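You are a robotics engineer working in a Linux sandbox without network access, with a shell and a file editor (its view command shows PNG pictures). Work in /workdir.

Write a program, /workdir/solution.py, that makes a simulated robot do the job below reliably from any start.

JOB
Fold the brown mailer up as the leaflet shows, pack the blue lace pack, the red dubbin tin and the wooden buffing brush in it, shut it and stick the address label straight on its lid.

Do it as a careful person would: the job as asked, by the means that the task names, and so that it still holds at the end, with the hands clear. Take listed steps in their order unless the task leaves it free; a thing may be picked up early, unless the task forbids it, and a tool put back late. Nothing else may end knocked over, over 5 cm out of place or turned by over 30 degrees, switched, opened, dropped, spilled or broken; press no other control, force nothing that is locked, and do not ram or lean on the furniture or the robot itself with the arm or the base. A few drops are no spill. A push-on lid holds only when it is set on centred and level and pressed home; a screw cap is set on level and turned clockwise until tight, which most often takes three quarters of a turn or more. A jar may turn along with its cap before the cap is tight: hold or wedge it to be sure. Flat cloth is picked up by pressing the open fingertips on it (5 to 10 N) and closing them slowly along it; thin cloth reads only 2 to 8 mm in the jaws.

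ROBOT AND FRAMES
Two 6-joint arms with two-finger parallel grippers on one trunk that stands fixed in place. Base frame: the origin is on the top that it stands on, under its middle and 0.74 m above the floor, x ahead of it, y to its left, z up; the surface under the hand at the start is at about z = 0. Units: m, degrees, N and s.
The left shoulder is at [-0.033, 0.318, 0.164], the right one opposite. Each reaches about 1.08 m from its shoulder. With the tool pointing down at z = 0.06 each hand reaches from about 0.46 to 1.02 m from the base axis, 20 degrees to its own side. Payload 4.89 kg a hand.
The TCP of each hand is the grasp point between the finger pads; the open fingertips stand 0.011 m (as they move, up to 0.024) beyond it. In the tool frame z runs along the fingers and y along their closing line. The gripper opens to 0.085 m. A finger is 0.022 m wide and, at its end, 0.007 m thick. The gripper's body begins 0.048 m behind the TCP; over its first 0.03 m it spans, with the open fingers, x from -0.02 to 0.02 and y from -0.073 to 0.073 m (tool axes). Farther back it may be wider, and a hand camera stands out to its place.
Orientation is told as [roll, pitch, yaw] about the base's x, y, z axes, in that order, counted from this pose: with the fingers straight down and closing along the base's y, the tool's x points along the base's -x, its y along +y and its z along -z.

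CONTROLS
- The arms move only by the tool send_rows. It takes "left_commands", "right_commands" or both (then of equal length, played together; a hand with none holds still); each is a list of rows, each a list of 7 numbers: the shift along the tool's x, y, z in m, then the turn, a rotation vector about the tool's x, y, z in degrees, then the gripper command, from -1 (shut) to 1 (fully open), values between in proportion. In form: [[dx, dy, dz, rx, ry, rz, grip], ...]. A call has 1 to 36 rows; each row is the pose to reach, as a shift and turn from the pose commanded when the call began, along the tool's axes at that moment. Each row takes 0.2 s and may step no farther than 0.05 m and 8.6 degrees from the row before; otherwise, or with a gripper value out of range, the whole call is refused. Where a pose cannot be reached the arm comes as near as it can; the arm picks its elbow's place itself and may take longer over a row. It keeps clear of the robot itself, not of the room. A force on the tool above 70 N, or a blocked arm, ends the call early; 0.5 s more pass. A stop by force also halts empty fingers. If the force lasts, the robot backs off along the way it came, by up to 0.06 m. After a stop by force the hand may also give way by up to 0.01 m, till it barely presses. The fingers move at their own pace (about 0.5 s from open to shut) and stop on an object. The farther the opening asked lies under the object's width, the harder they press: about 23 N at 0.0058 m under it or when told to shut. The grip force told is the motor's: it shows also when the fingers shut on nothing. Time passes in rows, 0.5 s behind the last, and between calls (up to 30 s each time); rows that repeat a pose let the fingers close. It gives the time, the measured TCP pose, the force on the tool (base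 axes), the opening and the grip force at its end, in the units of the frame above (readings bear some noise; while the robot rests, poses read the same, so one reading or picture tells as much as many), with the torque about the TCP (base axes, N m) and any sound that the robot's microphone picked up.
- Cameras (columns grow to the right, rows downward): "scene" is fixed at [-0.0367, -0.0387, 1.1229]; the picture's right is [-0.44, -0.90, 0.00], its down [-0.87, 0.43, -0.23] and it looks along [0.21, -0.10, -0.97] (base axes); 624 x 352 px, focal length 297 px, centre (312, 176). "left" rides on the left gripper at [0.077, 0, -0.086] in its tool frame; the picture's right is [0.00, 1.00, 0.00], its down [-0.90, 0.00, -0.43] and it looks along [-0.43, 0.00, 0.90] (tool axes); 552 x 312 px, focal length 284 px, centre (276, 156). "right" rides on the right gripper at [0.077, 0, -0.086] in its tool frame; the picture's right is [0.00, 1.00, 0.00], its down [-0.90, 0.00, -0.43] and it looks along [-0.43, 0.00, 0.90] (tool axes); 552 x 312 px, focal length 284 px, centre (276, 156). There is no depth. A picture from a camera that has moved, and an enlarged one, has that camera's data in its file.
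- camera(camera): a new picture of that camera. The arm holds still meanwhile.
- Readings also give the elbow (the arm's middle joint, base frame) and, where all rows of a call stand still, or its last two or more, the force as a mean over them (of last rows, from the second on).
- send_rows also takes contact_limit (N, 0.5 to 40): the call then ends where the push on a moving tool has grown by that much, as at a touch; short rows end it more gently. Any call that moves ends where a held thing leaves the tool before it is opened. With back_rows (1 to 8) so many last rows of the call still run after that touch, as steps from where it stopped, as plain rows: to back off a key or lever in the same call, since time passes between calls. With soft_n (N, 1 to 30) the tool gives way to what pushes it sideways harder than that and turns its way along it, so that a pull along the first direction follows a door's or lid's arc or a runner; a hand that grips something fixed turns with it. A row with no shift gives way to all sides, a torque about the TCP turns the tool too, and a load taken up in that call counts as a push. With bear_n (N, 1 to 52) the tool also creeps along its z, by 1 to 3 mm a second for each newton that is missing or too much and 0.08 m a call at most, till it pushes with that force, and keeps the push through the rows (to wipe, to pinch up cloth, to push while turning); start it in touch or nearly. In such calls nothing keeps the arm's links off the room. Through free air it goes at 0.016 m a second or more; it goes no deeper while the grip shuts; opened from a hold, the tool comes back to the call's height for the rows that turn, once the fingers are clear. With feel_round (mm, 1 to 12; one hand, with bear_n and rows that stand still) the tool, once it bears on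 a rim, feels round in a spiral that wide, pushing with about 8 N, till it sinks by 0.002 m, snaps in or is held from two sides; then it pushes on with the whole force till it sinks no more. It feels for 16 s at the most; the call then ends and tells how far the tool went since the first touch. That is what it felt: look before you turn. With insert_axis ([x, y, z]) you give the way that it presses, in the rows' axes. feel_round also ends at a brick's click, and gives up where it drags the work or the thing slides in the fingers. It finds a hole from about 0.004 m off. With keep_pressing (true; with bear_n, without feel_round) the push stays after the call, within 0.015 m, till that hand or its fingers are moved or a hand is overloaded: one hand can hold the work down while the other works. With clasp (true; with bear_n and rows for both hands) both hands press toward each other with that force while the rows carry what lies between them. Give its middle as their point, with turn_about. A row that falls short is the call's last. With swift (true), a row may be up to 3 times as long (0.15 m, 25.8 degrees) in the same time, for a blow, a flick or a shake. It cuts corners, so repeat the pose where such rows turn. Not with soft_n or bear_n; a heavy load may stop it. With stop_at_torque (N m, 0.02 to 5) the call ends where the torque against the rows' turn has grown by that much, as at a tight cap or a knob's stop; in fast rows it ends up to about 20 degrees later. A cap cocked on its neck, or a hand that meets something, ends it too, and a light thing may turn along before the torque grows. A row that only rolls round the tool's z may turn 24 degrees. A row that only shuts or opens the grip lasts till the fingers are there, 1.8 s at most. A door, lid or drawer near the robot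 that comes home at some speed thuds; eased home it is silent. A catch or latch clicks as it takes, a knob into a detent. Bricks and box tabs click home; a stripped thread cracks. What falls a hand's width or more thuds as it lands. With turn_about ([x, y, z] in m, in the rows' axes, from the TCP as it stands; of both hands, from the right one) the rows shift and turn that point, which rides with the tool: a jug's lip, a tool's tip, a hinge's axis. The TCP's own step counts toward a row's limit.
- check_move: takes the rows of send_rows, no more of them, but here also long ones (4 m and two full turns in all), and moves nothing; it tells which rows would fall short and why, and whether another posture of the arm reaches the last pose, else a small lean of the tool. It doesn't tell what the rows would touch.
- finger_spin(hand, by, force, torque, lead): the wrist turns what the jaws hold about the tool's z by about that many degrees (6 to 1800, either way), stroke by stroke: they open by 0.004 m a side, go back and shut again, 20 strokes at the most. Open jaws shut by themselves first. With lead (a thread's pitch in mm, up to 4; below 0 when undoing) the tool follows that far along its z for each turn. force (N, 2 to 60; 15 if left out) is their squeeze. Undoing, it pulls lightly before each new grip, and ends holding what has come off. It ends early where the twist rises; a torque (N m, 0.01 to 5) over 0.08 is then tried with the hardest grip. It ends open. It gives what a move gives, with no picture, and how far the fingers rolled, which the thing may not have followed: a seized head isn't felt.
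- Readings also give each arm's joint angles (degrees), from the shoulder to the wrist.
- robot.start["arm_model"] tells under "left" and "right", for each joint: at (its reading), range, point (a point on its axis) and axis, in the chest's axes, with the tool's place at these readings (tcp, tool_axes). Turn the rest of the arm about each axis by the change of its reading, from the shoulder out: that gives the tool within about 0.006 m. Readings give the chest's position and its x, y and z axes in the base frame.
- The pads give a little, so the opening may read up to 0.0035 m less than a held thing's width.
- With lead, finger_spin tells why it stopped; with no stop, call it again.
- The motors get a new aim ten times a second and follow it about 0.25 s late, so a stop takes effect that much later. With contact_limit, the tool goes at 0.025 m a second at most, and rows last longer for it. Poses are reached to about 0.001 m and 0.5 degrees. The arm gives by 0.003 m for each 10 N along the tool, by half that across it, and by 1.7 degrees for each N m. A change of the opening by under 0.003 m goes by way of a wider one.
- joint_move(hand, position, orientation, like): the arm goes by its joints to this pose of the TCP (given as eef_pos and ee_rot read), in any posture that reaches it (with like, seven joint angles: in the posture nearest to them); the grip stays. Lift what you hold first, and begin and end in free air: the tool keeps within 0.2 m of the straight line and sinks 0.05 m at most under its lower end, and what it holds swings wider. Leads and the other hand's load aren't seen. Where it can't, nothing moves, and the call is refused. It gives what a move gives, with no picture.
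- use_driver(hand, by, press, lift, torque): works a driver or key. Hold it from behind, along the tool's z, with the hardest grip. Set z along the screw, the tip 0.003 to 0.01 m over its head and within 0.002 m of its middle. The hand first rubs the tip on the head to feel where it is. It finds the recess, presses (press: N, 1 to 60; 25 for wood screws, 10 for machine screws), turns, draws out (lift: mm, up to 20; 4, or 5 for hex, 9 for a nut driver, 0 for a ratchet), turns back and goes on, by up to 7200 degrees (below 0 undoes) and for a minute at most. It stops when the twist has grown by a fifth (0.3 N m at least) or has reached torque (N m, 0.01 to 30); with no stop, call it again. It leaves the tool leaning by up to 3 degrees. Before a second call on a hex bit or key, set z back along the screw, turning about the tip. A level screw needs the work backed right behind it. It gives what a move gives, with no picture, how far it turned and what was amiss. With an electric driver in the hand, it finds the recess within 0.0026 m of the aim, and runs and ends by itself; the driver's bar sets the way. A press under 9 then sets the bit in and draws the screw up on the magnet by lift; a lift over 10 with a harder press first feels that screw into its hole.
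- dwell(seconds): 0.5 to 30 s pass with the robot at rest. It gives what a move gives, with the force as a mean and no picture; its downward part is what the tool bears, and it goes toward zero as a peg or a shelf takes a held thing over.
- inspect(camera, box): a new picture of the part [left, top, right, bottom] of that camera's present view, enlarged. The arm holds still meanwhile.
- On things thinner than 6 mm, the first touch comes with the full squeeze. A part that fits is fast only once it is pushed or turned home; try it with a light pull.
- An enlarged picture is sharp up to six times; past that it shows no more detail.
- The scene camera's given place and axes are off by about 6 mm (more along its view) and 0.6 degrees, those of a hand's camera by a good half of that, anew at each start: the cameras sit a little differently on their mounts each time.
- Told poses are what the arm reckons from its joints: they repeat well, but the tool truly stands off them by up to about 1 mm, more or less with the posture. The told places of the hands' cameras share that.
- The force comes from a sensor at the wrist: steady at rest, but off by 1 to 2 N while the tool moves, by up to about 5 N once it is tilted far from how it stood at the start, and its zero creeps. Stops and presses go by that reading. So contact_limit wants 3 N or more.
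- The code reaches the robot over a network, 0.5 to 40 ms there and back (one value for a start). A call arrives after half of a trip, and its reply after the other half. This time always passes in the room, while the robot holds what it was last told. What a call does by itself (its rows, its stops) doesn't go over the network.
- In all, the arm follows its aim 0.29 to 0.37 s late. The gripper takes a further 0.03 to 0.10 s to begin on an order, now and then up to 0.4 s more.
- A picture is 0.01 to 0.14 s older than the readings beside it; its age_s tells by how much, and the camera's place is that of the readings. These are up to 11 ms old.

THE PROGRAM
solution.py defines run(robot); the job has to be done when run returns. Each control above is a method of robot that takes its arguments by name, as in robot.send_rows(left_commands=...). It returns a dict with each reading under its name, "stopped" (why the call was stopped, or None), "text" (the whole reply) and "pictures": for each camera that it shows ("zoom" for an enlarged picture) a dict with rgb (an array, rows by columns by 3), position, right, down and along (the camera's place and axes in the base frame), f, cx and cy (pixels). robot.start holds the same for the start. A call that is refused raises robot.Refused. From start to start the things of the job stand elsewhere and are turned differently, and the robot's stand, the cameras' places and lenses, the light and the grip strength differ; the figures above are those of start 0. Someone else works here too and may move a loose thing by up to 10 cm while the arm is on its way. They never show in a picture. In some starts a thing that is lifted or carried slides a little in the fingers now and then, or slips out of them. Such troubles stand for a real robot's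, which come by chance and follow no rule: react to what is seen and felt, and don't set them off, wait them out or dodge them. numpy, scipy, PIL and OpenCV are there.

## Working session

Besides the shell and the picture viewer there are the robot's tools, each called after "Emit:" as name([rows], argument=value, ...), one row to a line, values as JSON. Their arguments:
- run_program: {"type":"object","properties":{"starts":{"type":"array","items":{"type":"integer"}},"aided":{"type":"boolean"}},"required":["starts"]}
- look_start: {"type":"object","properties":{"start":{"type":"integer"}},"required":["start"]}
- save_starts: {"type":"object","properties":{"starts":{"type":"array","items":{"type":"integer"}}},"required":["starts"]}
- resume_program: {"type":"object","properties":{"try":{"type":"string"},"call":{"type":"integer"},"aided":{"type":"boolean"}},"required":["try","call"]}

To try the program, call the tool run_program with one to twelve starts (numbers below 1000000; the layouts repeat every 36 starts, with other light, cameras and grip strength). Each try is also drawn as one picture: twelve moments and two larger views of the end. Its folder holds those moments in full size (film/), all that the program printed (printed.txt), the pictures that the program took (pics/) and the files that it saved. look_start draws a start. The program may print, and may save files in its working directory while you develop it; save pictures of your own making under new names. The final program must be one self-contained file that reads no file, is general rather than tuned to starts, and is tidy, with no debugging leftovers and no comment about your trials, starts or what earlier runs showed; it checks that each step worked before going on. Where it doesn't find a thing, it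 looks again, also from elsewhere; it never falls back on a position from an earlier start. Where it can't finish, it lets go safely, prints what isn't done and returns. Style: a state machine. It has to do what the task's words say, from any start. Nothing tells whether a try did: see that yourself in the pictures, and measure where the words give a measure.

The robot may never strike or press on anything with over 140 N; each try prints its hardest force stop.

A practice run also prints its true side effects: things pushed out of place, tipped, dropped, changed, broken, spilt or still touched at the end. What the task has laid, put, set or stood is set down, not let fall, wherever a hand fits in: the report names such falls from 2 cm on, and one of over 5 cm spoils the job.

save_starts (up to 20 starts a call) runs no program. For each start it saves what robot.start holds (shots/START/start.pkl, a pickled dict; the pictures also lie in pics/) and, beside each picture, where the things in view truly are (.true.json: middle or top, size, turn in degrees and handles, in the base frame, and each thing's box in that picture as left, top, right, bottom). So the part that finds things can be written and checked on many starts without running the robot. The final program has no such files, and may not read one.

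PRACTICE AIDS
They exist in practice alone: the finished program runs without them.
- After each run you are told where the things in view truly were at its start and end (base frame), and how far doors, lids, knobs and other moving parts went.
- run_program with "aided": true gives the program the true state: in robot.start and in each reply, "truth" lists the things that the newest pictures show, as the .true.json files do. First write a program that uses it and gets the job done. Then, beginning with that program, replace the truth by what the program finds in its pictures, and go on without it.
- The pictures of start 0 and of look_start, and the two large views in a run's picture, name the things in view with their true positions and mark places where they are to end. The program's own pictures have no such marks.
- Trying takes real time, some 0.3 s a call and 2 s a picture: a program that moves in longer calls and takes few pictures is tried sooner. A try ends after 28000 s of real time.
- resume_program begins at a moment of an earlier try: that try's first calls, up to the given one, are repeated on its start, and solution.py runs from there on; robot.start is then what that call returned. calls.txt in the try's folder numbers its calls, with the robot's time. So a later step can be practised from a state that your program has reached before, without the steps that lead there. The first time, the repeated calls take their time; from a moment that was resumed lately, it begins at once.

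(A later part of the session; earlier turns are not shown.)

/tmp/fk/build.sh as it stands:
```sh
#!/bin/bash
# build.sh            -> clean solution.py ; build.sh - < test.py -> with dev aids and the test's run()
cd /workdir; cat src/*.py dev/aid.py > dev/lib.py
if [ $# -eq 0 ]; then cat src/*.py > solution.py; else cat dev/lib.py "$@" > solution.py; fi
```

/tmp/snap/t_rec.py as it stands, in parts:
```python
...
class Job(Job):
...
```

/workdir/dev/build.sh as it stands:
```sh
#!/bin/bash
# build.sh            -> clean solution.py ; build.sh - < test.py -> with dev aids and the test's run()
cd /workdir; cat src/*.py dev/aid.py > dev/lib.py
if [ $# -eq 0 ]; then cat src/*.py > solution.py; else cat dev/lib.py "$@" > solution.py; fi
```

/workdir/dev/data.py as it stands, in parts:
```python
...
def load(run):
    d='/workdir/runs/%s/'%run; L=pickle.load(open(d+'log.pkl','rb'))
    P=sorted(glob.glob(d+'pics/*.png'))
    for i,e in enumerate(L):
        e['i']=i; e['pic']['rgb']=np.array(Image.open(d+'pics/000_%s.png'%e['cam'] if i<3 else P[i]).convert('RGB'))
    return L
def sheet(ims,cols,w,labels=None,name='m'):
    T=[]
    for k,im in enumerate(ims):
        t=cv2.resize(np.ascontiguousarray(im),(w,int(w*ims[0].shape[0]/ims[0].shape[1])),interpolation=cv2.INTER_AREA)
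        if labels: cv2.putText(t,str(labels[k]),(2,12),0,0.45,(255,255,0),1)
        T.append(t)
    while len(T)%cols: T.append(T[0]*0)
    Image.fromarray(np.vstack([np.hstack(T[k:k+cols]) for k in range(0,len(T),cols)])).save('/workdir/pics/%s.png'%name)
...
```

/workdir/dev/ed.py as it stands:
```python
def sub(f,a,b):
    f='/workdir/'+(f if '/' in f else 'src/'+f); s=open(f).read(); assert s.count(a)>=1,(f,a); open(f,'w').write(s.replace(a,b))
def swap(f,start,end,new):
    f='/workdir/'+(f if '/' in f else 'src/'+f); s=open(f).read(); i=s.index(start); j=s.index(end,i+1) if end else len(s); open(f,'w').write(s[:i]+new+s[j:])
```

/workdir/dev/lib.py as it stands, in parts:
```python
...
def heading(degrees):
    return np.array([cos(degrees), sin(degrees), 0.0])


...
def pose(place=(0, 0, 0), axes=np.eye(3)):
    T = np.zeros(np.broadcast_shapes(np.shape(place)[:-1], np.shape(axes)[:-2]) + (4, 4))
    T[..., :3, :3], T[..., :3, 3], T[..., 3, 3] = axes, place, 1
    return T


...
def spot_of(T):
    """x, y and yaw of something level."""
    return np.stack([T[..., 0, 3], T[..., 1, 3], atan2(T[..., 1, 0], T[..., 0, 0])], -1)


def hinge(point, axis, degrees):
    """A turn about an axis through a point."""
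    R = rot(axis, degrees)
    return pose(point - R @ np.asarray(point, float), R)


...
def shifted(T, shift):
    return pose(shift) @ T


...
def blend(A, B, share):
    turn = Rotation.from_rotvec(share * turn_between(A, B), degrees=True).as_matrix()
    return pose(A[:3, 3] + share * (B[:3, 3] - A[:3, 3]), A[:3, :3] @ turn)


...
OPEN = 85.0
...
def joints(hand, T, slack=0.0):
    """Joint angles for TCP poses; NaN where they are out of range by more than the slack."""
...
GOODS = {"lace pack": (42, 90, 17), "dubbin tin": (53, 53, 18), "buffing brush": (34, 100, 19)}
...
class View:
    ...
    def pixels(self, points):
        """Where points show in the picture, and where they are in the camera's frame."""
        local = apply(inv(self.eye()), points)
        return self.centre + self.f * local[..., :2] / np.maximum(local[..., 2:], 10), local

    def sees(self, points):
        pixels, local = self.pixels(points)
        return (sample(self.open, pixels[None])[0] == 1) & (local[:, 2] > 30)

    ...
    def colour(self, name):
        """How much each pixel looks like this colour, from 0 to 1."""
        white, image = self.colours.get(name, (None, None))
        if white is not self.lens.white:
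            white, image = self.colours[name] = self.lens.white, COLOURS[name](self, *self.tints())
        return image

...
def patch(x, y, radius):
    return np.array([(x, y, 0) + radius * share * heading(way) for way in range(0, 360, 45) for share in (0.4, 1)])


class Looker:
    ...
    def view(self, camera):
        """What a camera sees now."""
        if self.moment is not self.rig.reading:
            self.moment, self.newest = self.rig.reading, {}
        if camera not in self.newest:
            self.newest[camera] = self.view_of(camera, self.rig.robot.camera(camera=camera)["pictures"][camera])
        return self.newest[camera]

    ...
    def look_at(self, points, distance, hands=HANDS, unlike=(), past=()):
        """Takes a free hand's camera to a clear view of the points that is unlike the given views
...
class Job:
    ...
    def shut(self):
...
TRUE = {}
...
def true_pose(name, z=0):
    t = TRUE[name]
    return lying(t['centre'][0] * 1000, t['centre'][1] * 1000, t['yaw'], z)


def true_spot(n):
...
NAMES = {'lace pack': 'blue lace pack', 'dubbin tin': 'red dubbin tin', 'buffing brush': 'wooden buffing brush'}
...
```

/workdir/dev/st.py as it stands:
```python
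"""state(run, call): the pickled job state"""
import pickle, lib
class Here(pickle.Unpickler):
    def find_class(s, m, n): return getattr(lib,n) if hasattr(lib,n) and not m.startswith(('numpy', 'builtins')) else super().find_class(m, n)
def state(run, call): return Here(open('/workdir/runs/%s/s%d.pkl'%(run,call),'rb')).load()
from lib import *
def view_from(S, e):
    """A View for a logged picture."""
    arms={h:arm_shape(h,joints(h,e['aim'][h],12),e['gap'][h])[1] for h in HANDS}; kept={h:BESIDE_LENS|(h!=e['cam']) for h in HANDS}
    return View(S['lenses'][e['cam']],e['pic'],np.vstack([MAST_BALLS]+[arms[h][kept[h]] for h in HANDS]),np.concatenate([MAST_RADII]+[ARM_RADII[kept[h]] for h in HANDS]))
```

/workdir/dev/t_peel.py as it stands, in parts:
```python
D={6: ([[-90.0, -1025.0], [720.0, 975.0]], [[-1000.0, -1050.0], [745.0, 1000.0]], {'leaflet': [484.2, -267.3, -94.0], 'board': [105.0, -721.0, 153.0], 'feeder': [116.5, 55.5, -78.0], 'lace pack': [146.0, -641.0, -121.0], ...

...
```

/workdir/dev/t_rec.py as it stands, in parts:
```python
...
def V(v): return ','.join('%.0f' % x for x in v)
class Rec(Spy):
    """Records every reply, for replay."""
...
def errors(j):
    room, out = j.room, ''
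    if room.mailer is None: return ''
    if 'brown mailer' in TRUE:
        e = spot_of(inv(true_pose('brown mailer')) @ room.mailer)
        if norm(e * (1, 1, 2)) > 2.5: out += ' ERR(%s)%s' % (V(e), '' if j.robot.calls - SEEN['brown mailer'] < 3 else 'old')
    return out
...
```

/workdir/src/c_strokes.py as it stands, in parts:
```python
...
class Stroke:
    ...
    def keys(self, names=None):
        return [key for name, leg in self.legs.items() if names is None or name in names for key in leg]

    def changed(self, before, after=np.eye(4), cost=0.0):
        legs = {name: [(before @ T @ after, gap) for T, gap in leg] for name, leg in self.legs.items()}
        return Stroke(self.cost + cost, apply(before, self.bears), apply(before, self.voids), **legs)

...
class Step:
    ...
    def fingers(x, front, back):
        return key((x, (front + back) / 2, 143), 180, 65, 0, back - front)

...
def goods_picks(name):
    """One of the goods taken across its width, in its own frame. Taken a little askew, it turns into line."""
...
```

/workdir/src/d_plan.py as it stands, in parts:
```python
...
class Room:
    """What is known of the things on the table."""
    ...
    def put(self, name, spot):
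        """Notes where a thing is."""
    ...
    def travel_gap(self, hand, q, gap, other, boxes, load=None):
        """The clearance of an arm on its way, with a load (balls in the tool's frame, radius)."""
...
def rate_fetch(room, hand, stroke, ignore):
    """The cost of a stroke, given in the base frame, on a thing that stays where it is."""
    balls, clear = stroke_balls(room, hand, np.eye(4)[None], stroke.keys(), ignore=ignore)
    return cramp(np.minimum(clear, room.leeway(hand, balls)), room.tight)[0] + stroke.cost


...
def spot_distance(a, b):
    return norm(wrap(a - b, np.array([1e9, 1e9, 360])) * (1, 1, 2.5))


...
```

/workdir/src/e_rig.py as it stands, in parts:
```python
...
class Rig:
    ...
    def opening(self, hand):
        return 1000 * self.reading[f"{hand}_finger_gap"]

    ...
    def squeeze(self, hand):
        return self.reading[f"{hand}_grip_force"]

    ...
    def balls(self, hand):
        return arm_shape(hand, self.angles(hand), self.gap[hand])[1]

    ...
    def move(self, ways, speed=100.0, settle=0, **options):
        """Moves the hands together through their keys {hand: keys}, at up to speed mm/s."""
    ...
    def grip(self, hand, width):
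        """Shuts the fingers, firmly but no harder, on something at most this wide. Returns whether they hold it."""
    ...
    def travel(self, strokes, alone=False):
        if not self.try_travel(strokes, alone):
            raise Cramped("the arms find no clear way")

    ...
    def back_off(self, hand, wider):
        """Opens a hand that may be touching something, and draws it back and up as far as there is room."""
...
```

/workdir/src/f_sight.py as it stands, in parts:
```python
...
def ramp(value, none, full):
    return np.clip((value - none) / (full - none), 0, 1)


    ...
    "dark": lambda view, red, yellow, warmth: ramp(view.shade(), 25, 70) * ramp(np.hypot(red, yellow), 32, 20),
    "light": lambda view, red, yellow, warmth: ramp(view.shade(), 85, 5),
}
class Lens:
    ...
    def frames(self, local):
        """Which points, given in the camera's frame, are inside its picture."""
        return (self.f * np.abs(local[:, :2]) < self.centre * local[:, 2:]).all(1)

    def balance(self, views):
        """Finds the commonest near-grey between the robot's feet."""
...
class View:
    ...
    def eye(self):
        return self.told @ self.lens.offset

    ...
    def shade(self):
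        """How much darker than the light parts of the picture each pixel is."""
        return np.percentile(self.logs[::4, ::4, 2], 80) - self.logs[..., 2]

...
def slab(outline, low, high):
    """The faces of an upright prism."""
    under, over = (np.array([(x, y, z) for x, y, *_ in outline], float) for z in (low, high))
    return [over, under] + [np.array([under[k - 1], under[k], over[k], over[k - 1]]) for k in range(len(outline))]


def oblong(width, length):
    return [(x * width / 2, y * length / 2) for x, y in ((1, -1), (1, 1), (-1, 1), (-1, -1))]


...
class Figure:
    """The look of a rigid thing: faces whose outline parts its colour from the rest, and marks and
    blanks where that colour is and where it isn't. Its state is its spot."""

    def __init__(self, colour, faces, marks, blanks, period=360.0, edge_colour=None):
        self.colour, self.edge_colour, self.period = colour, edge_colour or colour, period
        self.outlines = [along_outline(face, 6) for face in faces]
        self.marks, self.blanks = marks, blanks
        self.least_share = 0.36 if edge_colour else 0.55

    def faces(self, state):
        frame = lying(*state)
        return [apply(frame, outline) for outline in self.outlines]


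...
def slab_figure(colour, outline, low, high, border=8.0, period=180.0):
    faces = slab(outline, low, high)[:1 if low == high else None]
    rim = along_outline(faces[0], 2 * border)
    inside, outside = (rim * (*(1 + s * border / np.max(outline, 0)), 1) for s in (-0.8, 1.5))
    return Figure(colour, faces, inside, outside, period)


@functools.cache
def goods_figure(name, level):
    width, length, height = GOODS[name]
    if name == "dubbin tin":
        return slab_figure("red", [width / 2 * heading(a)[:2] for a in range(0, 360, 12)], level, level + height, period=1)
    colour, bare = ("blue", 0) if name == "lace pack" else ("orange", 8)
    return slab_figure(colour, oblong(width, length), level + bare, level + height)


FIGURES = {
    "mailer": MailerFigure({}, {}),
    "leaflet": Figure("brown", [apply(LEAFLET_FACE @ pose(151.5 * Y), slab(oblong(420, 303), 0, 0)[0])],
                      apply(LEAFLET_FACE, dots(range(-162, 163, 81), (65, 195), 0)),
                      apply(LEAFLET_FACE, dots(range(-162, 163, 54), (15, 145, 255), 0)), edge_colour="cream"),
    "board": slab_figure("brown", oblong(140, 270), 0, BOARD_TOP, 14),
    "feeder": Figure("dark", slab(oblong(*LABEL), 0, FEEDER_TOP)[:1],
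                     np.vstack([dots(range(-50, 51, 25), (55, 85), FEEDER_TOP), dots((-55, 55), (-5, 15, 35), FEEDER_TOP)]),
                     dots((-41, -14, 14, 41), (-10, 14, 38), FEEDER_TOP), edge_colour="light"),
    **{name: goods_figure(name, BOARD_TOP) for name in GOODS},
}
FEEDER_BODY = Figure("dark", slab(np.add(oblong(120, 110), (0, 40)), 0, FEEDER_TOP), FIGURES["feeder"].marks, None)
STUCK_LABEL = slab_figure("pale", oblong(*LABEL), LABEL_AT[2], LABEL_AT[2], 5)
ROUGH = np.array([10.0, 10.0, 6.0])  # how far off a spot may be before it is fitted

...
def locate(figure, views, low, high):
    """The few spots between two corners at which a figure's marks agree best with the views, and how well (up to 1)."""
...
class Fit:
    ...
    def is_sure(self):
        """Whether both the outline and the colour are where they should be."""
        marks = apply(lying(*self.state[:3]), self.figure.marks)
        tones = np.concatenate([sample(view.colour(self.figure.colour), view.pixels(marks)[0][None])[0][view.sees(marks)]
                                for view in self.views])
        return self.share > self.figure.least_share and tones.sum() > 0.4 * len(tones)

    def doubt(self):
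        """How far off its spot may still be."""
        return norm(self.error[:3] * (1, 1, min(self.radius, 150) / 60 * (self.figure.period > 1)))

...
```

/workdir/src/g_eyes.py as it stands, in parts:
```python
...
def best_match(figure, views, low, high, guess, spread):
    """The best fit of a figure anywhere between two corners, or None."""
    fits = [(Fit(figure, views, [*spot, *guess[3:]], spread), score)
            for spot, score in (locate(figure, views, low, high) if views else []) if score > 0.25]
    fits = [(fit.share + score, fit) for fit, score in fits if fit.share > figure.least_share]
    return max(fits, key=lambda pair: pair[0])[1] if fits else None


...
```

```bash
cd /workdir/dev; (head -1 t_peel.py; cat <<'E'
def run(robot):
    import types
    m = sys.modules[Room.__module__] = types.ModuleType(Room.__module__); m.__dict__.update(globals())
    R=Rec(robot); j=Job(R); R.job=j; room,rig,eyes=j.room,j.rig,j.eyes
    n=min(D,key=lambda n:spot_distance(np.array(D[n][3]),spot_of(true_pose('brown mailer'))))
    room.table,room.walls=np.array(D[n][0]),np.array(D[n][1]); room.put('mailer',D[n][3])
    for k in sorted(D[n][2],key=lambda k:k!='board'): room.put(k,D[n][2][k])
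    hand='right'; views=[eyes.view(hand)]+eyes.look_at(patch(*D[n][2]['board'][:2],150),450,[hand]); eyes.lenses[hand].balance(views)
    rng=np.random.default_rng(n); looks=[]; flipped=set()
    for rnd in range(3):
      for name in GOODS:
        if name in flipped: continue
        try:
            out=name[:2]; room.put(name,true_spot(name)); width=GOODS[name][0]
            pick=min((s.changed(room.frames[name]) for s in goods_picks(name)),key=lambda s:rate_fetch(room,hand,s,('board',name))+rng.random()*20)
            off=pose(room.frames[name][:3,1]*(25 if rnd==1 else 0))
            rig.travel({hand:pick.keys()}); eyes.seen_as[name]=goods_figure(name,room.frames[name][2,3])
            rig.move({hand:pick.changed(off).legs['come'][:-1]},80); t=rig.move({hand:pick.changed(off).legs['come'][-1:]},20,contact_limit=7)
            spot=spot_of(room.frames[name])[:2]; (found,sc),*_=locate(eyes.seen_as[name],[eyes.view(hand)],spot-60,spot+60)
            out+=' %ssee%s/%.1f'%('TOUCH '*t,V(found[:2]-spot),sc); rig.move({hand:pick.legs['come'][-1:]},40)
            ok=rig.grip(hand,width); out+=' %s ask%.1f g%.1f f%.0f'%('' if ok else 'MISS',rig.gap[hand],rig.opening(hand),rig.squeeze(hand))
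            up=shifted(rig.aim[hand],(110+25*rnd)*Z); rig.move({hand:[(up,0.0)]},80); out+='/%.0f'%rig.squeeze(hand)
            tilts=[up@hinge((0,0,0),a,s*d) for d in (100,85,70,55) for a in ((X,) if name!='dubbin tin' else (Y,X)) for s in (1,-1)]
            for T in tilts:
                q=joints(hand,np.array([blend(up,T,u) for u in np.linspace(0,1,8)]))
                if np.isfinite(q).all() and room.travel_gap(hand,q,OPEN,rig.balls('left'),[]).min()>10: rig.move({hand:[(T,0.0)]}); break
            rig.shut[hand]=0.0; rig.fingers(hand,OPEN); rig.move({hand:[(up,OPEN)]}); got=[]
            for k in range(3):
                c=np.array(TRUE[NAMES[name]]['centre'])*1000; got+=eyes.look_at(patch(*c[:2],30),225 if k else 380,[hand],unlike=got)
            t=TRUE[NAMES[name]]; looks.append((name,t,got)); out+=' tilt%s'%t.get('tilt')
            if (t.get('tilt') or 0)>40: flipped.add(name)
        except Trouble as e: out+=' !'+str(e)[:50]; rig.shut[hand]=0.0; rig.back_off(hand,10)
        print(out+rig.heard); rig.heard=''
        pickle.dump(looks,open('looks.pkl','wb'))
E
) > t_drop.py; ./build.sh dev/t_rec.py dev/t_drop.py; sed -n '/^class View/,/^def sample/p' ../src/f_sight.py | head -30
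```

```text
class View:
    """A picture, less the parts that the robot covers."""

    def __init__(self, lens, picture, balls, radii):
        self.lens, self.told = lens, camera_pose(picture)
        self.f, self.centre, self.colours = lens.f, lens.centre, {}
        self.logs = 100 * np.log(cv2.GaussianBlur(np.float32(picture["rgb"]), (0, 0), 0.7) + 8)
        rows, columns = self.logs.shape[:2]
        v, u = np.mgrid[1.5:rows:4, 1.5:columns:4]
        rays = np.stack([u - self.centre[0], v - self.centre[1], 0 * u + self.f], -1).reshape(-1, 3)
        covered = hidden(np.zeros(3), 3000 / self.f * rays, apply(inv(self.told), balls), radii + 4).reshape(u.shape)
        self.open = np.float32(cv2.resize(np.float32(covered), (columns, rows)) == 0)
        if lens.name == "scene":  # dark housings stand close before it
            self.open *= 1 - cv2.dilate(cv2.erode(np.uint8(self.shade() > 50), np.ones((31, 31))), np.ones((41, 41)))

    def eye(self):
        return self.told @ self.lens.offset

    def pixels(self, points):
        """Where points show in the picture, and where they are in the camera's frame."""
        local = apply(inv(self.eye()), points)
        return self.centre + self.f * local[..., :2] / np.maximum(local[..., 2:], 10), local

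    def sees(self, points):
        pixels, local = self.pixels(points)
        return (sample(self.open, pixels[None])[0] == 1) & (local[:, 2] > 30)

    def silhouette(self, faces):
        mask = np.zeros(self.open.shape, np.uint8)
        for face in faces:
```

Emit:
run_program(starts=[150,171,166,167], aided=true)

```text
start 150: the program ran to its end; ended at 156 s after 93 calls; force stops 0; side effects: kit brush was dropped, not set down; picture: runs/086_start150/film.png
truly, at the start (base frame, m): brown mailer middle [0.169, -0.24, 0.002], turned 131.0 degrees; blue lace pack middle [0.146, -0.641, 0.018], turned 149.0 degrees; red dubbin tin middle [0.101, -0.719, 0.018], turned 145.0 degrees; wooden buffing brush middle [0.064, -0.801, 0.019], turned 156.0 degrees; address label middle [0.116, 0.056, 0.075], turned -78.0 degrees; goods board middle [0.105, -0.721, 0.005], turned 153.0 degrees; mailer leaflet middle [0.58, -0.274, 0.133], turned -94.0 degrees; brown mailer front wall middle [0.243, -0.177, 0.002], turned to 0.0 degrees (shut 90.0, open 0.0); brown mailer left front ear middle [0.324, -0.274, 0.002], turned to -0.0 degrees (shut 90.0, open 0.0); label feeder middle [0.152, 0.063, 0.038], turned -78.0 degrees; brown mailer right front ear middle [0.16, -0.081, 0.002], turned to -0.0 degrees (shut 90.0, open 0.0); brown mailer left lid wing middle [0.101, -0.457, 0.002], turned to 0.0 degrees (shut 90.0, open 0.0); brown mailer left outer wall middle [0.261, -0.348, 0.002], turned to -0.0 degrees (shut 90.0, open 0.0)
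truly, at the end (base frame, m): brown mailer middle [0.169, -0.24, 0.002], turned 131.0 degrees; blue lace pack middle [0.184, -0.555, 0.009], turned -177.0 degrees; red dubbin tin middle [0.666, -1.013, 0.026], turned 45.0 degrees; wooden buffing brush middle [0.043, -0.829, 0.025], turned 152.0 degrees; address label middle [0.116, 0.056, 0.075], turned -78.0 degrees; goods board middle [0.105, -0.721, 0.005], turned 153.0 degrees; label feeder middle [0.152, 0.063, 0.038], turned -78.0 degrees; brown mailer right front ear middle [0.16, -0.081, 0.002], turned to -0.0 degrees (shut 90.0, open 0.0); brown mailer front wall middle [0.243, -0.177, 0.002], turned to 0.0 degrees (shut 90.0, open 0.0); brown mailer tuck flap middle [-0.048, -0.426, 0.002], turned to -0.0 degrees (shut 90.0, open 0.0)
truly, parts that move: brown mailer front wall turns from 90 (shut) to 0 (open) degrees: 0 at the start, 0 to 0 on the way, 0 at the end; brown mailer left front ear turns from 90 (shut) to 0 (open) degrees: -0 at the start, -0 to -0 on the way, -0 at the end; brown mailer right front ear turns from 90 (shut) to 0 (open) degrees: -0 at the start, -0 to -0 on the way, -0 at the end; brown mailer left lid wing turns from 90 (shut) to 0 (open) degrees: 0 at the start, 0 to 0 on the way, 0 at the end; brown mailer left outer wall turns from 90 (shut) to 0 (open) degrees: -0 at the start, -0 to -0 on the way, -0 at the end; brown mailer left back ear turns from 90 (shut) to 0 (open) degrees: 0 at the start, 0 to 0 on the way, 0 at the end; brown mailer tuck flap turns from 90 (shut) to 0 (open) degrees: -0 at the start, -0 to -0 on the way, -0 at the end; brown mailer left inner wall turns from 90 (shut) to 0 (open) degrees: 0 at the start, 0 to 0 on the way, 0 at the end
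la see5,-5/0.5  ask35.0 g40.1 f23/22 tilt11
du see5,5/0.6  ask48.0 g52.4 f18/18 tilt96thud
bu see5,0/0.5  ask28.5 g34.0 f24/24 tilt0thud
la !the arms find no clear way
bu see0,0/0.5  ask28.5 g34.0 f24/25 tilt0thud
la !the arms find no clear way
bu see-5,0/0.5  ask28.5 g34.0 f24/24 tilt69thud

start 171: the program ran to its end; ended at 203 s after 112 calls; force stops 0; side effects: kit laces was dropped, not set down; picture: runs/086_start171/film.png
truly, at the start (base frame, m): brown mailer middle [0.266, -0.34, 0.002], turned 131.0 degrees; blue lace pack middle [0.336, -0.682, 0.018], turned 90.0 degrees; brown mailer inside top [0.263, -0.342, 0.003], turned 131.0 degrees; red dubbin tin middle [0.246, -0.683, 0.018], turned 86.0 degrees; address label middle [0.074, 0.103, 0.075], turned -86.0 degrees; brown mailer left outer wall middle [0.359, -0.447, 0.002], turned to -0.0 degrees (shut 90.0, open 0.0); brown mailer left wall top middle [0.387, -0.478, 0.002], turned to 0.0 degrees (shut 90.0, open 0.0); brown mailer left back ear middle [0.277, -0.498, 0.002], turned to 0.0 degrees (shut 90.0, open 0.0); brown mailer left inner wall middle [0.414, -0.51, 0.002], turned to 0.0 degrees (shut 90.0, open 0.0); brown mailer left lid wing middle [0.2, -0.558, 0.002], turned to 0.0 degrees (shut 90.0, open 0.0); brown mailer left front ear middle [0.422, -0.372, 0.002], turned to -0.0 degrees (shut 90.0, open 0.0); brown mailer back wall middle [0.192, -0.404, 0.002], turned to -0.0 degrees (shut 90.0, open 0.0); mailer leaflet middle [0.593, -0.295, 0.133], turned -95.0 degrees; goods board middle [0.246, -0.688, 0.005], turned 94.0 degrees; brown mailer lid middle [0.12, -0.467, 0.002], turned to -0.0 degrees (shut 90.0, open 0.0); brown mailer front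 wall middle [0.339, -0.276, 0.002], turned to 0.0 degrees (shut 90.0, open 0.0)
truly, at the end (base frame, m): brown mailer middle [0.266, -0.34, 0.002], turned 131.0 degrees; blue lace pack middle [0.283, -0.559, 0.009], turned 41.0 degrees; brown mailer inside top [0.263, -0.342, 0.003], turned 131.0 degrees; red dubbin tin middle [0.302, -0.881, 0.026], turned -58.0 degrees; wooden buffing brush middle [0.241, -0.678, 0.019], turned 96.0 degrees; address label middle [0.074, 0.103, 0.075], turned -86.0 degrees; brown mailer left back ear middle [0.277, -0.498, 0.002], turned to -0.0 degrees (shut 90.0, open 0.0); brown mailer left lid wing middle [0.2, -0.558, 0.002], turned to 0.0 degrees (shut 90.0, open 0.0); brown mailer left wall top middle [0.387, -0.478, 0.002], turned to 0.0 degrees (shut 90.0, open 0.0); brown mailer left outer wall middle [0.359, -0.447, 0.002], turned to -0.0 degrees (shut 90.0, open 0.0); goods board middle [0.244, -0.687, 0.005], turned 94.0 degrees; brown mailer left inner wall middle [0.414, -0.509, 0.002], turned to 0.0 degrees (shut 90.0, open 0.0); brown mailer back wall middle [0.192, -0.404, 0.002], turned to -0.0 degrees (shut 90.0, open 0.0); brown mailer lid middle [0.12, -0.467, 0.002], turned to 0.0 degrees (shut 90.0, open 0.0); brown mailer left front ear middle [0.422, -0.372, 0.002], turned to -0.0 degrees (shut 90.0, open 0.0); brown mailer front wall middle [0.339, -0.276, 0.002], turned to 0.0 degrees (shut 90.0, open 0.0)
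truly, parts that move: brown mailer left outer wall turns from 90 (shut) to 0 (open) degrees: -0 at the start, -0 to -0 on the way, -0 at the end; brown mailer left wall top turns from 90 (shut) to 0 (open) degrees: 0 at the start, 0 to 0 on the way, 0 at the end; brown mailer left back ear turns from 90 (shut) to 0 (open) degrees: 0 at the start, 0 to 0 on the way, -0 at the end; brown mailer left inner wall turns from 90 (shut) to 0 (open) degrees: 0 at the start, 0 to 0 on the way, 0 at the end; brown mailer left lid wing turns from 90 (shut) to 0 (open) degrees: 0 at the start, 0 to 0 on the way, 0 at the end; brown mailer left front ear turns from 90 (shut) to 0 (open) degrees: -0 at the start, -0 to -0 on the way, -0 at the end; brown mailer back wall turns from 90 (shut) to 0 (open) degrees: -0 at the start, -0 to -0 on the way, -0 at the end; brown mailer lid turns from 90 (shut) to 0 (open) degrees: -0 at the start, -0 to -0 on the way, 0 at the end
la see0,-5/0.5  ask34.5 g41.3 f18/18 tilt0
du see-5,0/0.6  ask46.0 g52.8 f20/19 tilt96thud
bu see0,-5/0.5  ask28.5 g34.0 f19/19 tilt16
la TOUCH see0,-5/0.6  ask42.0 g49.2 f22/0 tilt0
bu see0,5/0.5  ask28.5 g34.0 f19/18 tilt180thud
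la see0,5/0.6  ask35.0 g41.3 f18/18 tilt0

start 166: the program ran to its end; ended at 174 s after 98 calls; force stops 0; side effects: none; picture: runs/086_start166/film.png
truly, at the start (base frame, m): brown mailer middle [0.102, -0.204, 0.002], turned -113.0 degrees; blue lace pack middle [0.255, -0.612, 0.018], turned 91.0 degrees; brown mailer inside top [0.106, -0.205, 0.003], turned -113.0 degrees; wooden buffing brush middle [0.076, -0.627, 0.019], turned 98.0 degrees; address label middle [0.066, 0.147, 0.075], turned -89.0 degrees; mailer leaflet middle [0.545, -0.202, 0.133], turned -92.0 degrees; brown mailer left lid wing middle [0.327, -0.168, 0.002], turned to 0.0 degrees (shut 90.0, open 0.0); brown mailer left back ear middle [0.24, -0.125, 0.002], turned to 0.0 degrees (shut 90.0, open 0.0); brown mailer tuck flap middle [0.365, -0.315, 0.002], turned to -0.0 degrees (shut 90.0, open 0.0); brown mailer lid middle [0.28, -0.279, 0.002], turned to -0.0 degrees (shut 90.0, open 0.0); brown mailer left inner wall middle [0.19, 0.004, 0.002], turned to 0.0 degrees (shut 90.0, open 0.0); brown mailer left wall top middle [0.174, -0.034, 0.002], turned to 0.0 degrees (shut 90.0, open 0.0); goods board middle [0.165, -0.619, 0.005], turned 95.0 degrees; brown mailer left outer wall middle [0.158, -0.073, 0.002], turned to -0.0 degrees (shut 90.0, open 0.0); brown mailer back wall middle [0.192, -0.242, 0.002], turned to -0.0 degrees (shut 90.0, open 0.0)
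truly, at the end (base frame, m): brown mailer middle [0.102, -0.204, 0.002], turned -113.0 degrees; brown mailer inside top [0.106, -0.205, 0.003], turned -113.0 degrees; wooden buffing brush middle [0.0, -0.607, 0.01], turned 95.0 degrees; address label middle [0.066, 0.147, 0.075], turned -89.0 degrees; goods board middle [0.165, -0.619, 0.005], turned 95.0 degrees; brown mailer right inner wall middle [0.015, -0.411, 0.002], turned to 0.0 degrees (shut 90.0, open 0.0); brown mailer right outer wall middle [0.047, -0.334, 0.002], turned to -0.0 degrees (shut 90.0, open 0.0); brown mailer right back ear middle [0.141, -0.358, 0.002], turned to 0.0 degrees (shut 90.0, open 0.0); brown mailer right lid wing middle [0.233, -0.39, 0.002], turned to 0.0 degrees (shut 90.0, open 0.0); brown mailer right front ear middle [-0.036, -0.283, 0.002], turned to -0.0 degrees (shut 90.0, open 0.0); brown mailer left inner wall middle [0.19, 0.004, 0.002], turned to 0.0 degrees (shut 90.0, open 0.0); brown mailer left wall top middle [0.174, -0.034, 0.002], turned to 0.0 degrees (shut 90.0, open 0.0); brown mailer left back ear middle [0.24, -0.125, 0.002], turned to 0.0 degrees (shut 90.0, open 0.0); brown mailer left outer wall middle [0.158, -0.073, 0.002], turned to -0.0 degrees (shut 90.0, open 0.0); brown mailer left lid wing middle [0.327, -0.168, 0.002], turned to 0.0 degrees (shut 90.0, open 0.0); label feeder middle [0.103, 0.147, 0.038], turned -89.0 degrees
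truly, parts that move: brown mailer left lid wing turns from 90 (shut) to 0 (open) degrees: 0 at the start, 0 to 0 on the way, 0 at the end; brown mailer left back ear turns from 90 (shut) to 0 (open) degrees: 0 at the start, 0 to 0 on the way, 0 at the end; brown mailer tuck flap turns from 90 (shut) to 0 (open) degrees: -0 at the start, -0 to -0 on the way, -0 at the end; brown mailer lid turns from 90 (shut) to 0 (open) degrees: -0 at the start, -0 to -0 on the way, -0 at the end; brown mailer left inner wall turns from 90 (shut) to 0 (open) degrees: 0 at the start, 0 to 0 on the way, 0 at the end; brown mailer left wall top turns from 90 (shut) to 0 (open) degrees: 0 at the start, 0 to 0 on the way, 0 at the end; brown mailer left outer wall turns from 90 (shut) to 0 (open) degrees: -0 at the start, -0 to -0 on the way, -0 at the end; brown mailer back wall turns from 90 (shut) to 0 (open) degrees: -0 at the start, -0 to -0 on the way, -0 at the end
la see-5,-5/0.6  ask37.0 g41.3 f19/19 tilt0
du see-5,0/0.6  ask48.0 g52.5 f17/17 tilt85thud
bu see0,-5/0.6  ask29.0 g33.9 f21/21 tilt0
la !the arm stopped: row 1 (row 1: the arm would meet 
bu see5,-25/0.4  ask28.5 g33.9 f19/19 !the arm stopped: row 2 (row 2: the arm would meet 
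la !the arm stopped: row 1 (row 1: the arm would meet 
bu see0,-25/0.3  ask29.0 g33.9 f21/21 tilt180thud

start 167: the program ran to its end; ended at 183 s after 102 calls; force stops 0; side effects: none; picture: runs/086_start167/film.png
truly, at the start (base frame, m): brown mailer middle [0.07, -0.22, 0.002], turned -87.0 degrees; blue lace pack middle [0.324, -0.642, 0.018], turned -27.0 degrees; brown mailer inside top [0.074, -0.22, 0.003], turned -87.0 degrees; red dubbin tin middle [0.364, -0.561, 0.018], turned -31.0 degrees; wooden buffing brush middle [0.395, -0.476, 0.019], turned -20.0 degrees; address label middle [0.133, 0.189, 0.075], turned -122.0 degrees; mailer leaflet middle [0.549, -0.17, 0.133], turned -83.0 degrees; brown mailer tuck flap middle [0.356, -0.205, 0.002], turned to -0.0 degrees (shut 90.0, open 0.0); goods board middle [0.359, -0.559, 0.005], turned -23.0 degrees; brown mailer left lid wing middle [0.257, -0.089, 0.002], turned to 0.0 degrees (shut 90.0, open 0.0); brown mailer lid middle [0.263, -0.21, 0.002], turned to -0.0 degrees (shut 90.0, open 0.0)
truly, at the end (base frame, m): brown mailer middle [0.07, -0.22, 0.002], turned -87.0 degrees; blue lace pack middle [0.338, -0.439, 0.016], turned -41.0 degrees; brown mailer inside top [0.074, -0.22, 0.003], turned -87.0 degrees; red dubbin tin middle [0.665, -0.919, 0.026], turned 9.0 degrees; wooden buffing brush middle [0.426, -0.428, 0.01], turned -25.0 degrees; address label middle [0.133, 0.189, 0.075], turned -122.0 degrees; mailer leaflet middle [0.549, -0.17, 0.133], turned -83.0 degrees; brown mailer tuck flap middle [0.356, -0.205, 0.002], turned to -0.0 degrees (shut 90.0, open 0.0); brown mailer left lid wing middle [0.257, -0.089, 0.002], turned to 0.0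 degrees (shut 90.0, open 0.0); goods board middle [0.365, -0.577, 0.005], turned -24.0 degrees; brown mailer lid middle [0.263, -0.21, 0.002], turned to -0.0 degrees (shut 90.0, open 0.0)
truly, parts that move: brown mailer tuck flap turns from 90 (shut) to 0 (open) degrees: -0 at the start, -0 to -0 on the way, -0 at the end; brown mailer left lid wing turns from 90 (shut) to 0 (open) degrees: 0 at the start, 0 to 0 on the way, 0 at the end; brown mailer lid turns from 90 (shut) to 0 (open) degrees: -0 at the start, -0 to -0 on the way, -0 at the end; brown mailer right lid wing turns from 90 (shut) to 0 (open) degrees: 0 at the start, 0 to 0 on the way, 0 at the end; brown mailer right back ear turns from 90 (shut) to 0 (open) degrees: 0 at the start, 0 to 0 on the way, 0 at the end; brown mailer right inner wall turns from 90 (shut) to 0 (open) degrees: 0 at the start, 0 to 0 on the way, 0 at the end; brown mailer right outer wall turns from 90 (shut) to 0 (open) degrees: -0 at the start, -0 to -0 on the way, -0 at the end; brown mailer right front ear turns from 90 (shut) to 0 (open) degrees: -0 at the start, -0 to -0 on the way, -0 at the end
la see0,0/0.6  ask35.0 g41.3 f21/21 !the arm stopped: stopped in row 13 (right hand): t
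du TOUCH see5,0/0.7  ask51.5 g80.9 f16/0 tilt0
bu see0,0/0.5  ask27.0 g34.0 f22/22 tilt180
la see-5,-5/0.6  ask34.5 g41.6 f22/22 tilt171
du see-5,0/0.7  ask46.0 g52.5 f22/22 tilt0thud
du see0,10/0.6  ask46.0 g52.8 f22/22 tilt85thud
```

```bash
cd /workdir/dev; cat > tumbles.py <<'E'
from lib import *
from st import Here
import glob
LOOKS=[(d[-13:-10],)+l for d in sorted(glob.glob('/workdir/runs/086_*/looks.pkl')) for l in Here(open(d,'rb')).load()]
E
python - <<'E'
from tumbles import *
from data import sheet
ims=[];labs=[]
for run,name,t,views in LOOKS:
    if (t.get('tilt') or 0)>10:
        for v in views[1:]:
            rgb=np.uint8(np.clip(np.exp(v.logs/100)-8,0,255)); u,w=np.int32(v.pixels(np.array([t['centre']])*1000)[0][0])
            ims.append(cv2.getRectSubPix(rgb,(170,130),(float(u),float(w)))); labs.append('%s %s %s'%(run,name[:2],t['tilt']))
sheet(ims,6,255,labs)
E
```

```text
(no output)
```

View /workdir/pics/m.png

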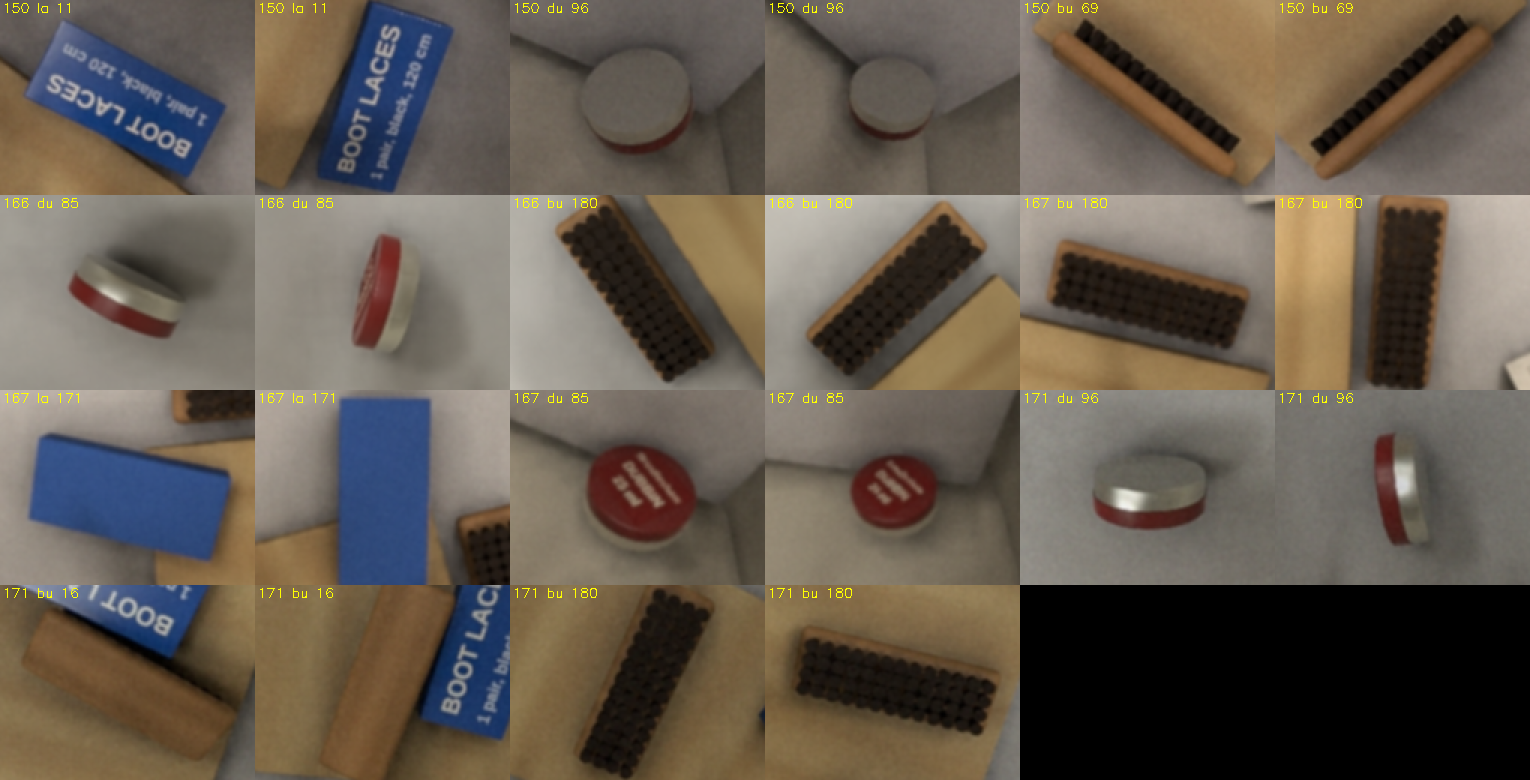

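```bash
cd /workdir/dev; cat > /tmp/e2.py <<'E'
from ed import *
swap('f_sight.py','def goods_figure(name, level):','FIGURES = {','''def goods_figure(name, level):
    """How one of the goods looks on this level, and how it may look after a fall."""
    width, length, height = GOODS[name]
    if name == "lace pack":
        upright, *tumbled = (slab_figure("blue", oblong(across, length), level, level + up)
                             for across, up in ((width, height), (height, width)))
    elif name == "buffing brush":
        upright = slab_figure("orange", oblong(width, length), level + 8, level + height)
        tumbled = [slab_figure("orange", oblong(11, length), level, level + width, 5),
                   slab_figure("black", oblong(width - 5, length - 8), level + 11, level + height)]
    else:
        disc = width / 2 * np.array([heading(way) for way in range(0, 360, 12)])
        upright, on_rim = slab_figure("red", disc[:, :2], level, level + height, period=1), disc[:, ::-1]
        tumbled = [Figure("red", slab(disc[:, :2], level, level + 8), disc + (level + 4) * Z,
                          np.vstack([1.4 * disc, 0.5 * disc + height * Z]) + level * Z, period=1, shown=0.35),
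                   Figure("red", [on_rim + (x, 0, level + width / 2) for x in (1, 9)],
                          on_rim[on_rim[:, 2] > 9] + (5, 0, level + width / 2), 1.5 * disc + (level + 30) * Z, shown=0.7)]
    upright.tumbled = tumbled
    return upright


''')
sub('f_sight.py','''    blanks where that colour is and where it isn't. Its state is its spot."""''','''    blanks where that colour is and where it isn't. The thing itself may hide all but the share `shown`
    of them. Its state is its spot."""''')
sub('f_sight.py','period=360.0, edge_colour=None):','period=360.0, edge_colour=None, shown=1.0):')
sub('f_sight.py','''        self.marks, self.blanks = marks, blanks
        self.least_share = 0.36 if edge_colour else 0.55
''','''        self.marks, self.blanks, self.shown, self.tumbled = marks, blanks, shown, []
        self.least_share = 0.36 if edge_colour else 0.55 * shown
''')
sub('f_sight.py','tones.sum() > 0.4 * len(tones)','tones.sum() > 0.4 * self.figure.shown * len(tones)')
sub('f_sight.py','''    "light": lambda''','''    "black": lambda view, red, yellow, warmth: ramp(view.shade(), 50, 110),
    "light": lambda''')
sub('g_eyes.py','if score > 0.25]','if score > 0.25 * figure.shown]')
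E
python - < /tmp/e2.py; ./build.sh; cat > /tmp/t2.py <<'E'
from tumbles import *
from data import load
from st import *
V=lambda v:','.join('%.0f'%x for x in v)
def test(name,views,c,level,r=250):
    F=goods_figure(name,level); out=''
    for k,f in enumerate([F]+F.tumbled):
        fit=best_match(f,views,c[:2]-r,c[:2]+r,np.zeros(3),ROUGH)
        if fit: out+=' %d(%s s%.2f%s d%.0f)'%(k,V(fit.state[:2]-c[:2]),fit.share,'' if fit.is_sure() else '?',fit.doubt())
    return out
for run,name,t,views in LOOKS:
    c=np.array(t['centre'])*1000
    if c[2]<0: continue
    level=9.0 if t.get('foot_top_z',[c[2]/1000-0.009])[0]>0.005 else 0.0
    if (t.get('tilt') or 0)>5 or run=='171': print(run,name[:2],t.get('tilt'),test(name,views[:1],c,level),'|',test(name,views[1:],c,level))
L=load('085_start171'); S=state('085_start171',347); c=np.array([309,-780,0.])
for e in L:
    if 316<e['call']<=347:
        v=view_from(S,e); E=v.eye(); mid=E[:3,3]-E[:3,2]*E[2,3]/E[2,2]
        print(e['call'],V(c[:2]-mid[:2]),'du',test('dubbin tin',[v],mid,0.0),'bu',test('buffing brush',[v],mid,9.0),'la',test('lace pack',[v],mid,0.0))
E
python - < /tmp/t2.py
```

```text
150 la 11  0(2,3 s0.99 d5) |  0(-0,-1 s0.98 d4) 1(3,8 s0.76 d4)
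150 du 96  | 
150 bu 69  2(-2,-1 s0.77 d5) |  1(-0,-1 s0.63 d4)
166 du 85  1(11,0 s0.25 d6) |  2(-8,1 s0.46 d5)
166 bu 180  0(0,1 s0.86 d5) 2(2,-4 s0.97 d5) |  0(0,1 s0.91 d4) 2(-0,3 s0.70 d4)
167 bu 180  0(-4,-0 s0.56 d5) 2(2,-2 s0.85 d5) |  0(1,-2 s0.80 d4) 2(-0,1 s0.74 d4)
167 la 171  0(-5,1 s1.00 d5) |  0(-0,-3 s0.98 d4)
167 du 85  1(8,-12 s0.51 d6) 2(2,-2 s1.00 d6) |  0(7,-16 s0.62 d4) 1(8,-19 s0.53 d4) 2(1,-3 s0.93 d4)
171 la 0  0(-1,2 s1.00 d5) |  0(1,1 s1.00 d4)
171 du 96  1(8,9 s0.31 d6) | 
171 bu 16  0(-2,1 s0.99 d5) 1(7,-2 s0.59 d5) |  0(0,0 s0.89 d4)
171 la 0  0(1,-2 s1.00 d5) 1(13,7 s0.55 d6) |  0(1,1 s0.99 d4)
171 bu 180  1(11,1 s0.62 d5) 2(5,3 s0.58 d5) |  0(1,1 s0.88 d4) 1(-11,2 s0.58 d4) 2(-3,2 s0.61 d4)
171 la 0  0(1,-0 s1.00 d5) |  0(1,1 s1.00 d4)
317 -20,-33 du  bu  la 
319 -105,-126 du  bu  la 
321 -106,-121 du  bu  0(-256,-35 s0.93 d2) la 
323 -111,-122 du  bu  2(115,159 s0.57 d2) la 
325 -5,-250 du  bu  0(-158,-165 s0.97 d2) 1(-150,-163 s0.60 d2) la 
327 -262,-249 du  bu  2(147,185 s0.56 d5) la 
329 -0,89 du  bu  0(-153,175 s0.87 d2) 2(208,-52 s1.00? d5) la 
331 -256,92 du  bu  la 
333 256,-251 du  bu  0(93,-165 s0.62 d4) la 
335 258,88 du  bu  0(100,171 s0.94 d4) la 
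337 -4,-590 du  bu  la 
339 -260,-590 du  bu  2(172,-237 s0.67 d4) la 
341 254,-591 du  bu  2(75,242 s0.56 d2) la 
343 -1,-931 du  bu  2(-146,-28 s0.62 d2) la 
345 -258,-931 du  bu  2(-58,165 s0.58 d2) la 
347 254,-931 du  0(-214,124 s0.85 d3) 1(-225,125 s0.67 d4) 2(-200,99 s0.72? d5) bu  2(-218,107 s0.89 d2) la  0(-233,136 s1.00? d9)
```

```bash
cd /workdir/dev; sed -n '/^def mosaic/,/^def table_extent/p' ../src/f_sight.py; sed -n '/def colour(self/,/^def sample/p' ../src/f_sight.py; python - <<'E'
from lib import *
from data import load,sheet
from st import *
V=lambda v:','.join('%.0f'%x for x in v)
L=load('085_start171'); S=state('085_start171',347); c=np.array([309,-780,10.]); ims=[]
for e in L:
    if 316<e['call']<=345:
        v=view_from(S,e); R=v.colour('red')*v.open; u,w=v.pixels(c[None])[0][0]; k=np.unravel_index(R.argmax(),R.shape)
        print(e['call'],'max %.2f n>.15 %d off %s'%(R.max(),(R>0.15).sum(),V((k[1]-u,k[0]-w))),end='; ')
        if v.sees(c[None])[0]: ims+=[cv2.getRectSubPix(im,(70,70),(float(u),float(w))) for im in (e['pic']['rgb'],np.uint8(np.dstack([255*R,255*R,100*(1-v.open)])))]
sheet(ims,10,150)
E
```

```text
def mosaic(views, votes, corner, step, size):
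    """The mean of the views' votes (value times weight, weight) on a level grid, and their weight."""
    total = sum(view.flattened(vote, corner, step, size) for view, vote in zip(views, votes))
    return total[..., 0] / (total[..., 1] + 0.1), total[..., 1]


def colour_votes(views, colour):
    return [np.dstack([(2 * view.colour(colour) - 1) * view.open, view.open]) for view in views]


def table_extent(views):
    def colour(self, name):
        """How much each pixel looks like this colour, from 0 to 1."""
        white, image = self.colours.get(name, (None, None))
        if white is not self.lens.white:
            white, image = self.colours[name] = self.lens.white, COLOURS[name](self, *self.tints())
        return image

    def flattened(self, image, corner, step, size):
        """An image of this view, laid on a level grid (rows along x) that begins at a corner."""
        inward = inv(self.eye())
        plane = np.column_stack([step * inward[:3, 1], step * inward[:3, 0], apply(inward, corner)])
        to_pixels = np.array([(self.f, 0, self.centre[0]), (0, self.f, self.centre[1]), Z]) @ plane
        flat = cv2.warpPerspective(image, to_pixels, tuple(size[::-1]), flags=cv2.INTER_LINEAR | cv2.WARP_INVERSE_MAP)
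        flat[np.add.outer(plane[2, 1] * np.arange(size[0]), plane[2, 0] * np.arange(size[1])) + plane[2, 2] < 30] = 0
        return flat


def sample(image, pixels):
317 max 1.00 n>.15 161 off -6,-15; 319 max 0.00 n>.15 0 off -429,-279; 321 max 1.00 n>.15 181 off -3,-17; 323 max 1.00 n>.15 160 off 13,-18; 325 max 1.00 n>.15 85 off 3,15; 327 max 1.00 n>.15 66 off -2,16; 329 max 0.08 n>.15 0 off 112,-24; 331 max 0.52 n>.15 23 off 95,49; 333 max 0.01 n>.15 0 off 59,-94; 335 max 0.64 n>.15 43 off 14,-8; 337 max 1.00 n>.15 13 off -314,70; 339 max 0.33 n>.15 4 off -310,-23; 341 max 0.57 n>.15 28 off -386,315; 343 max 0.17 n>.15 4 off -542,-508; 345 max 0.99 n>.15 227 off -530,-490; 
```

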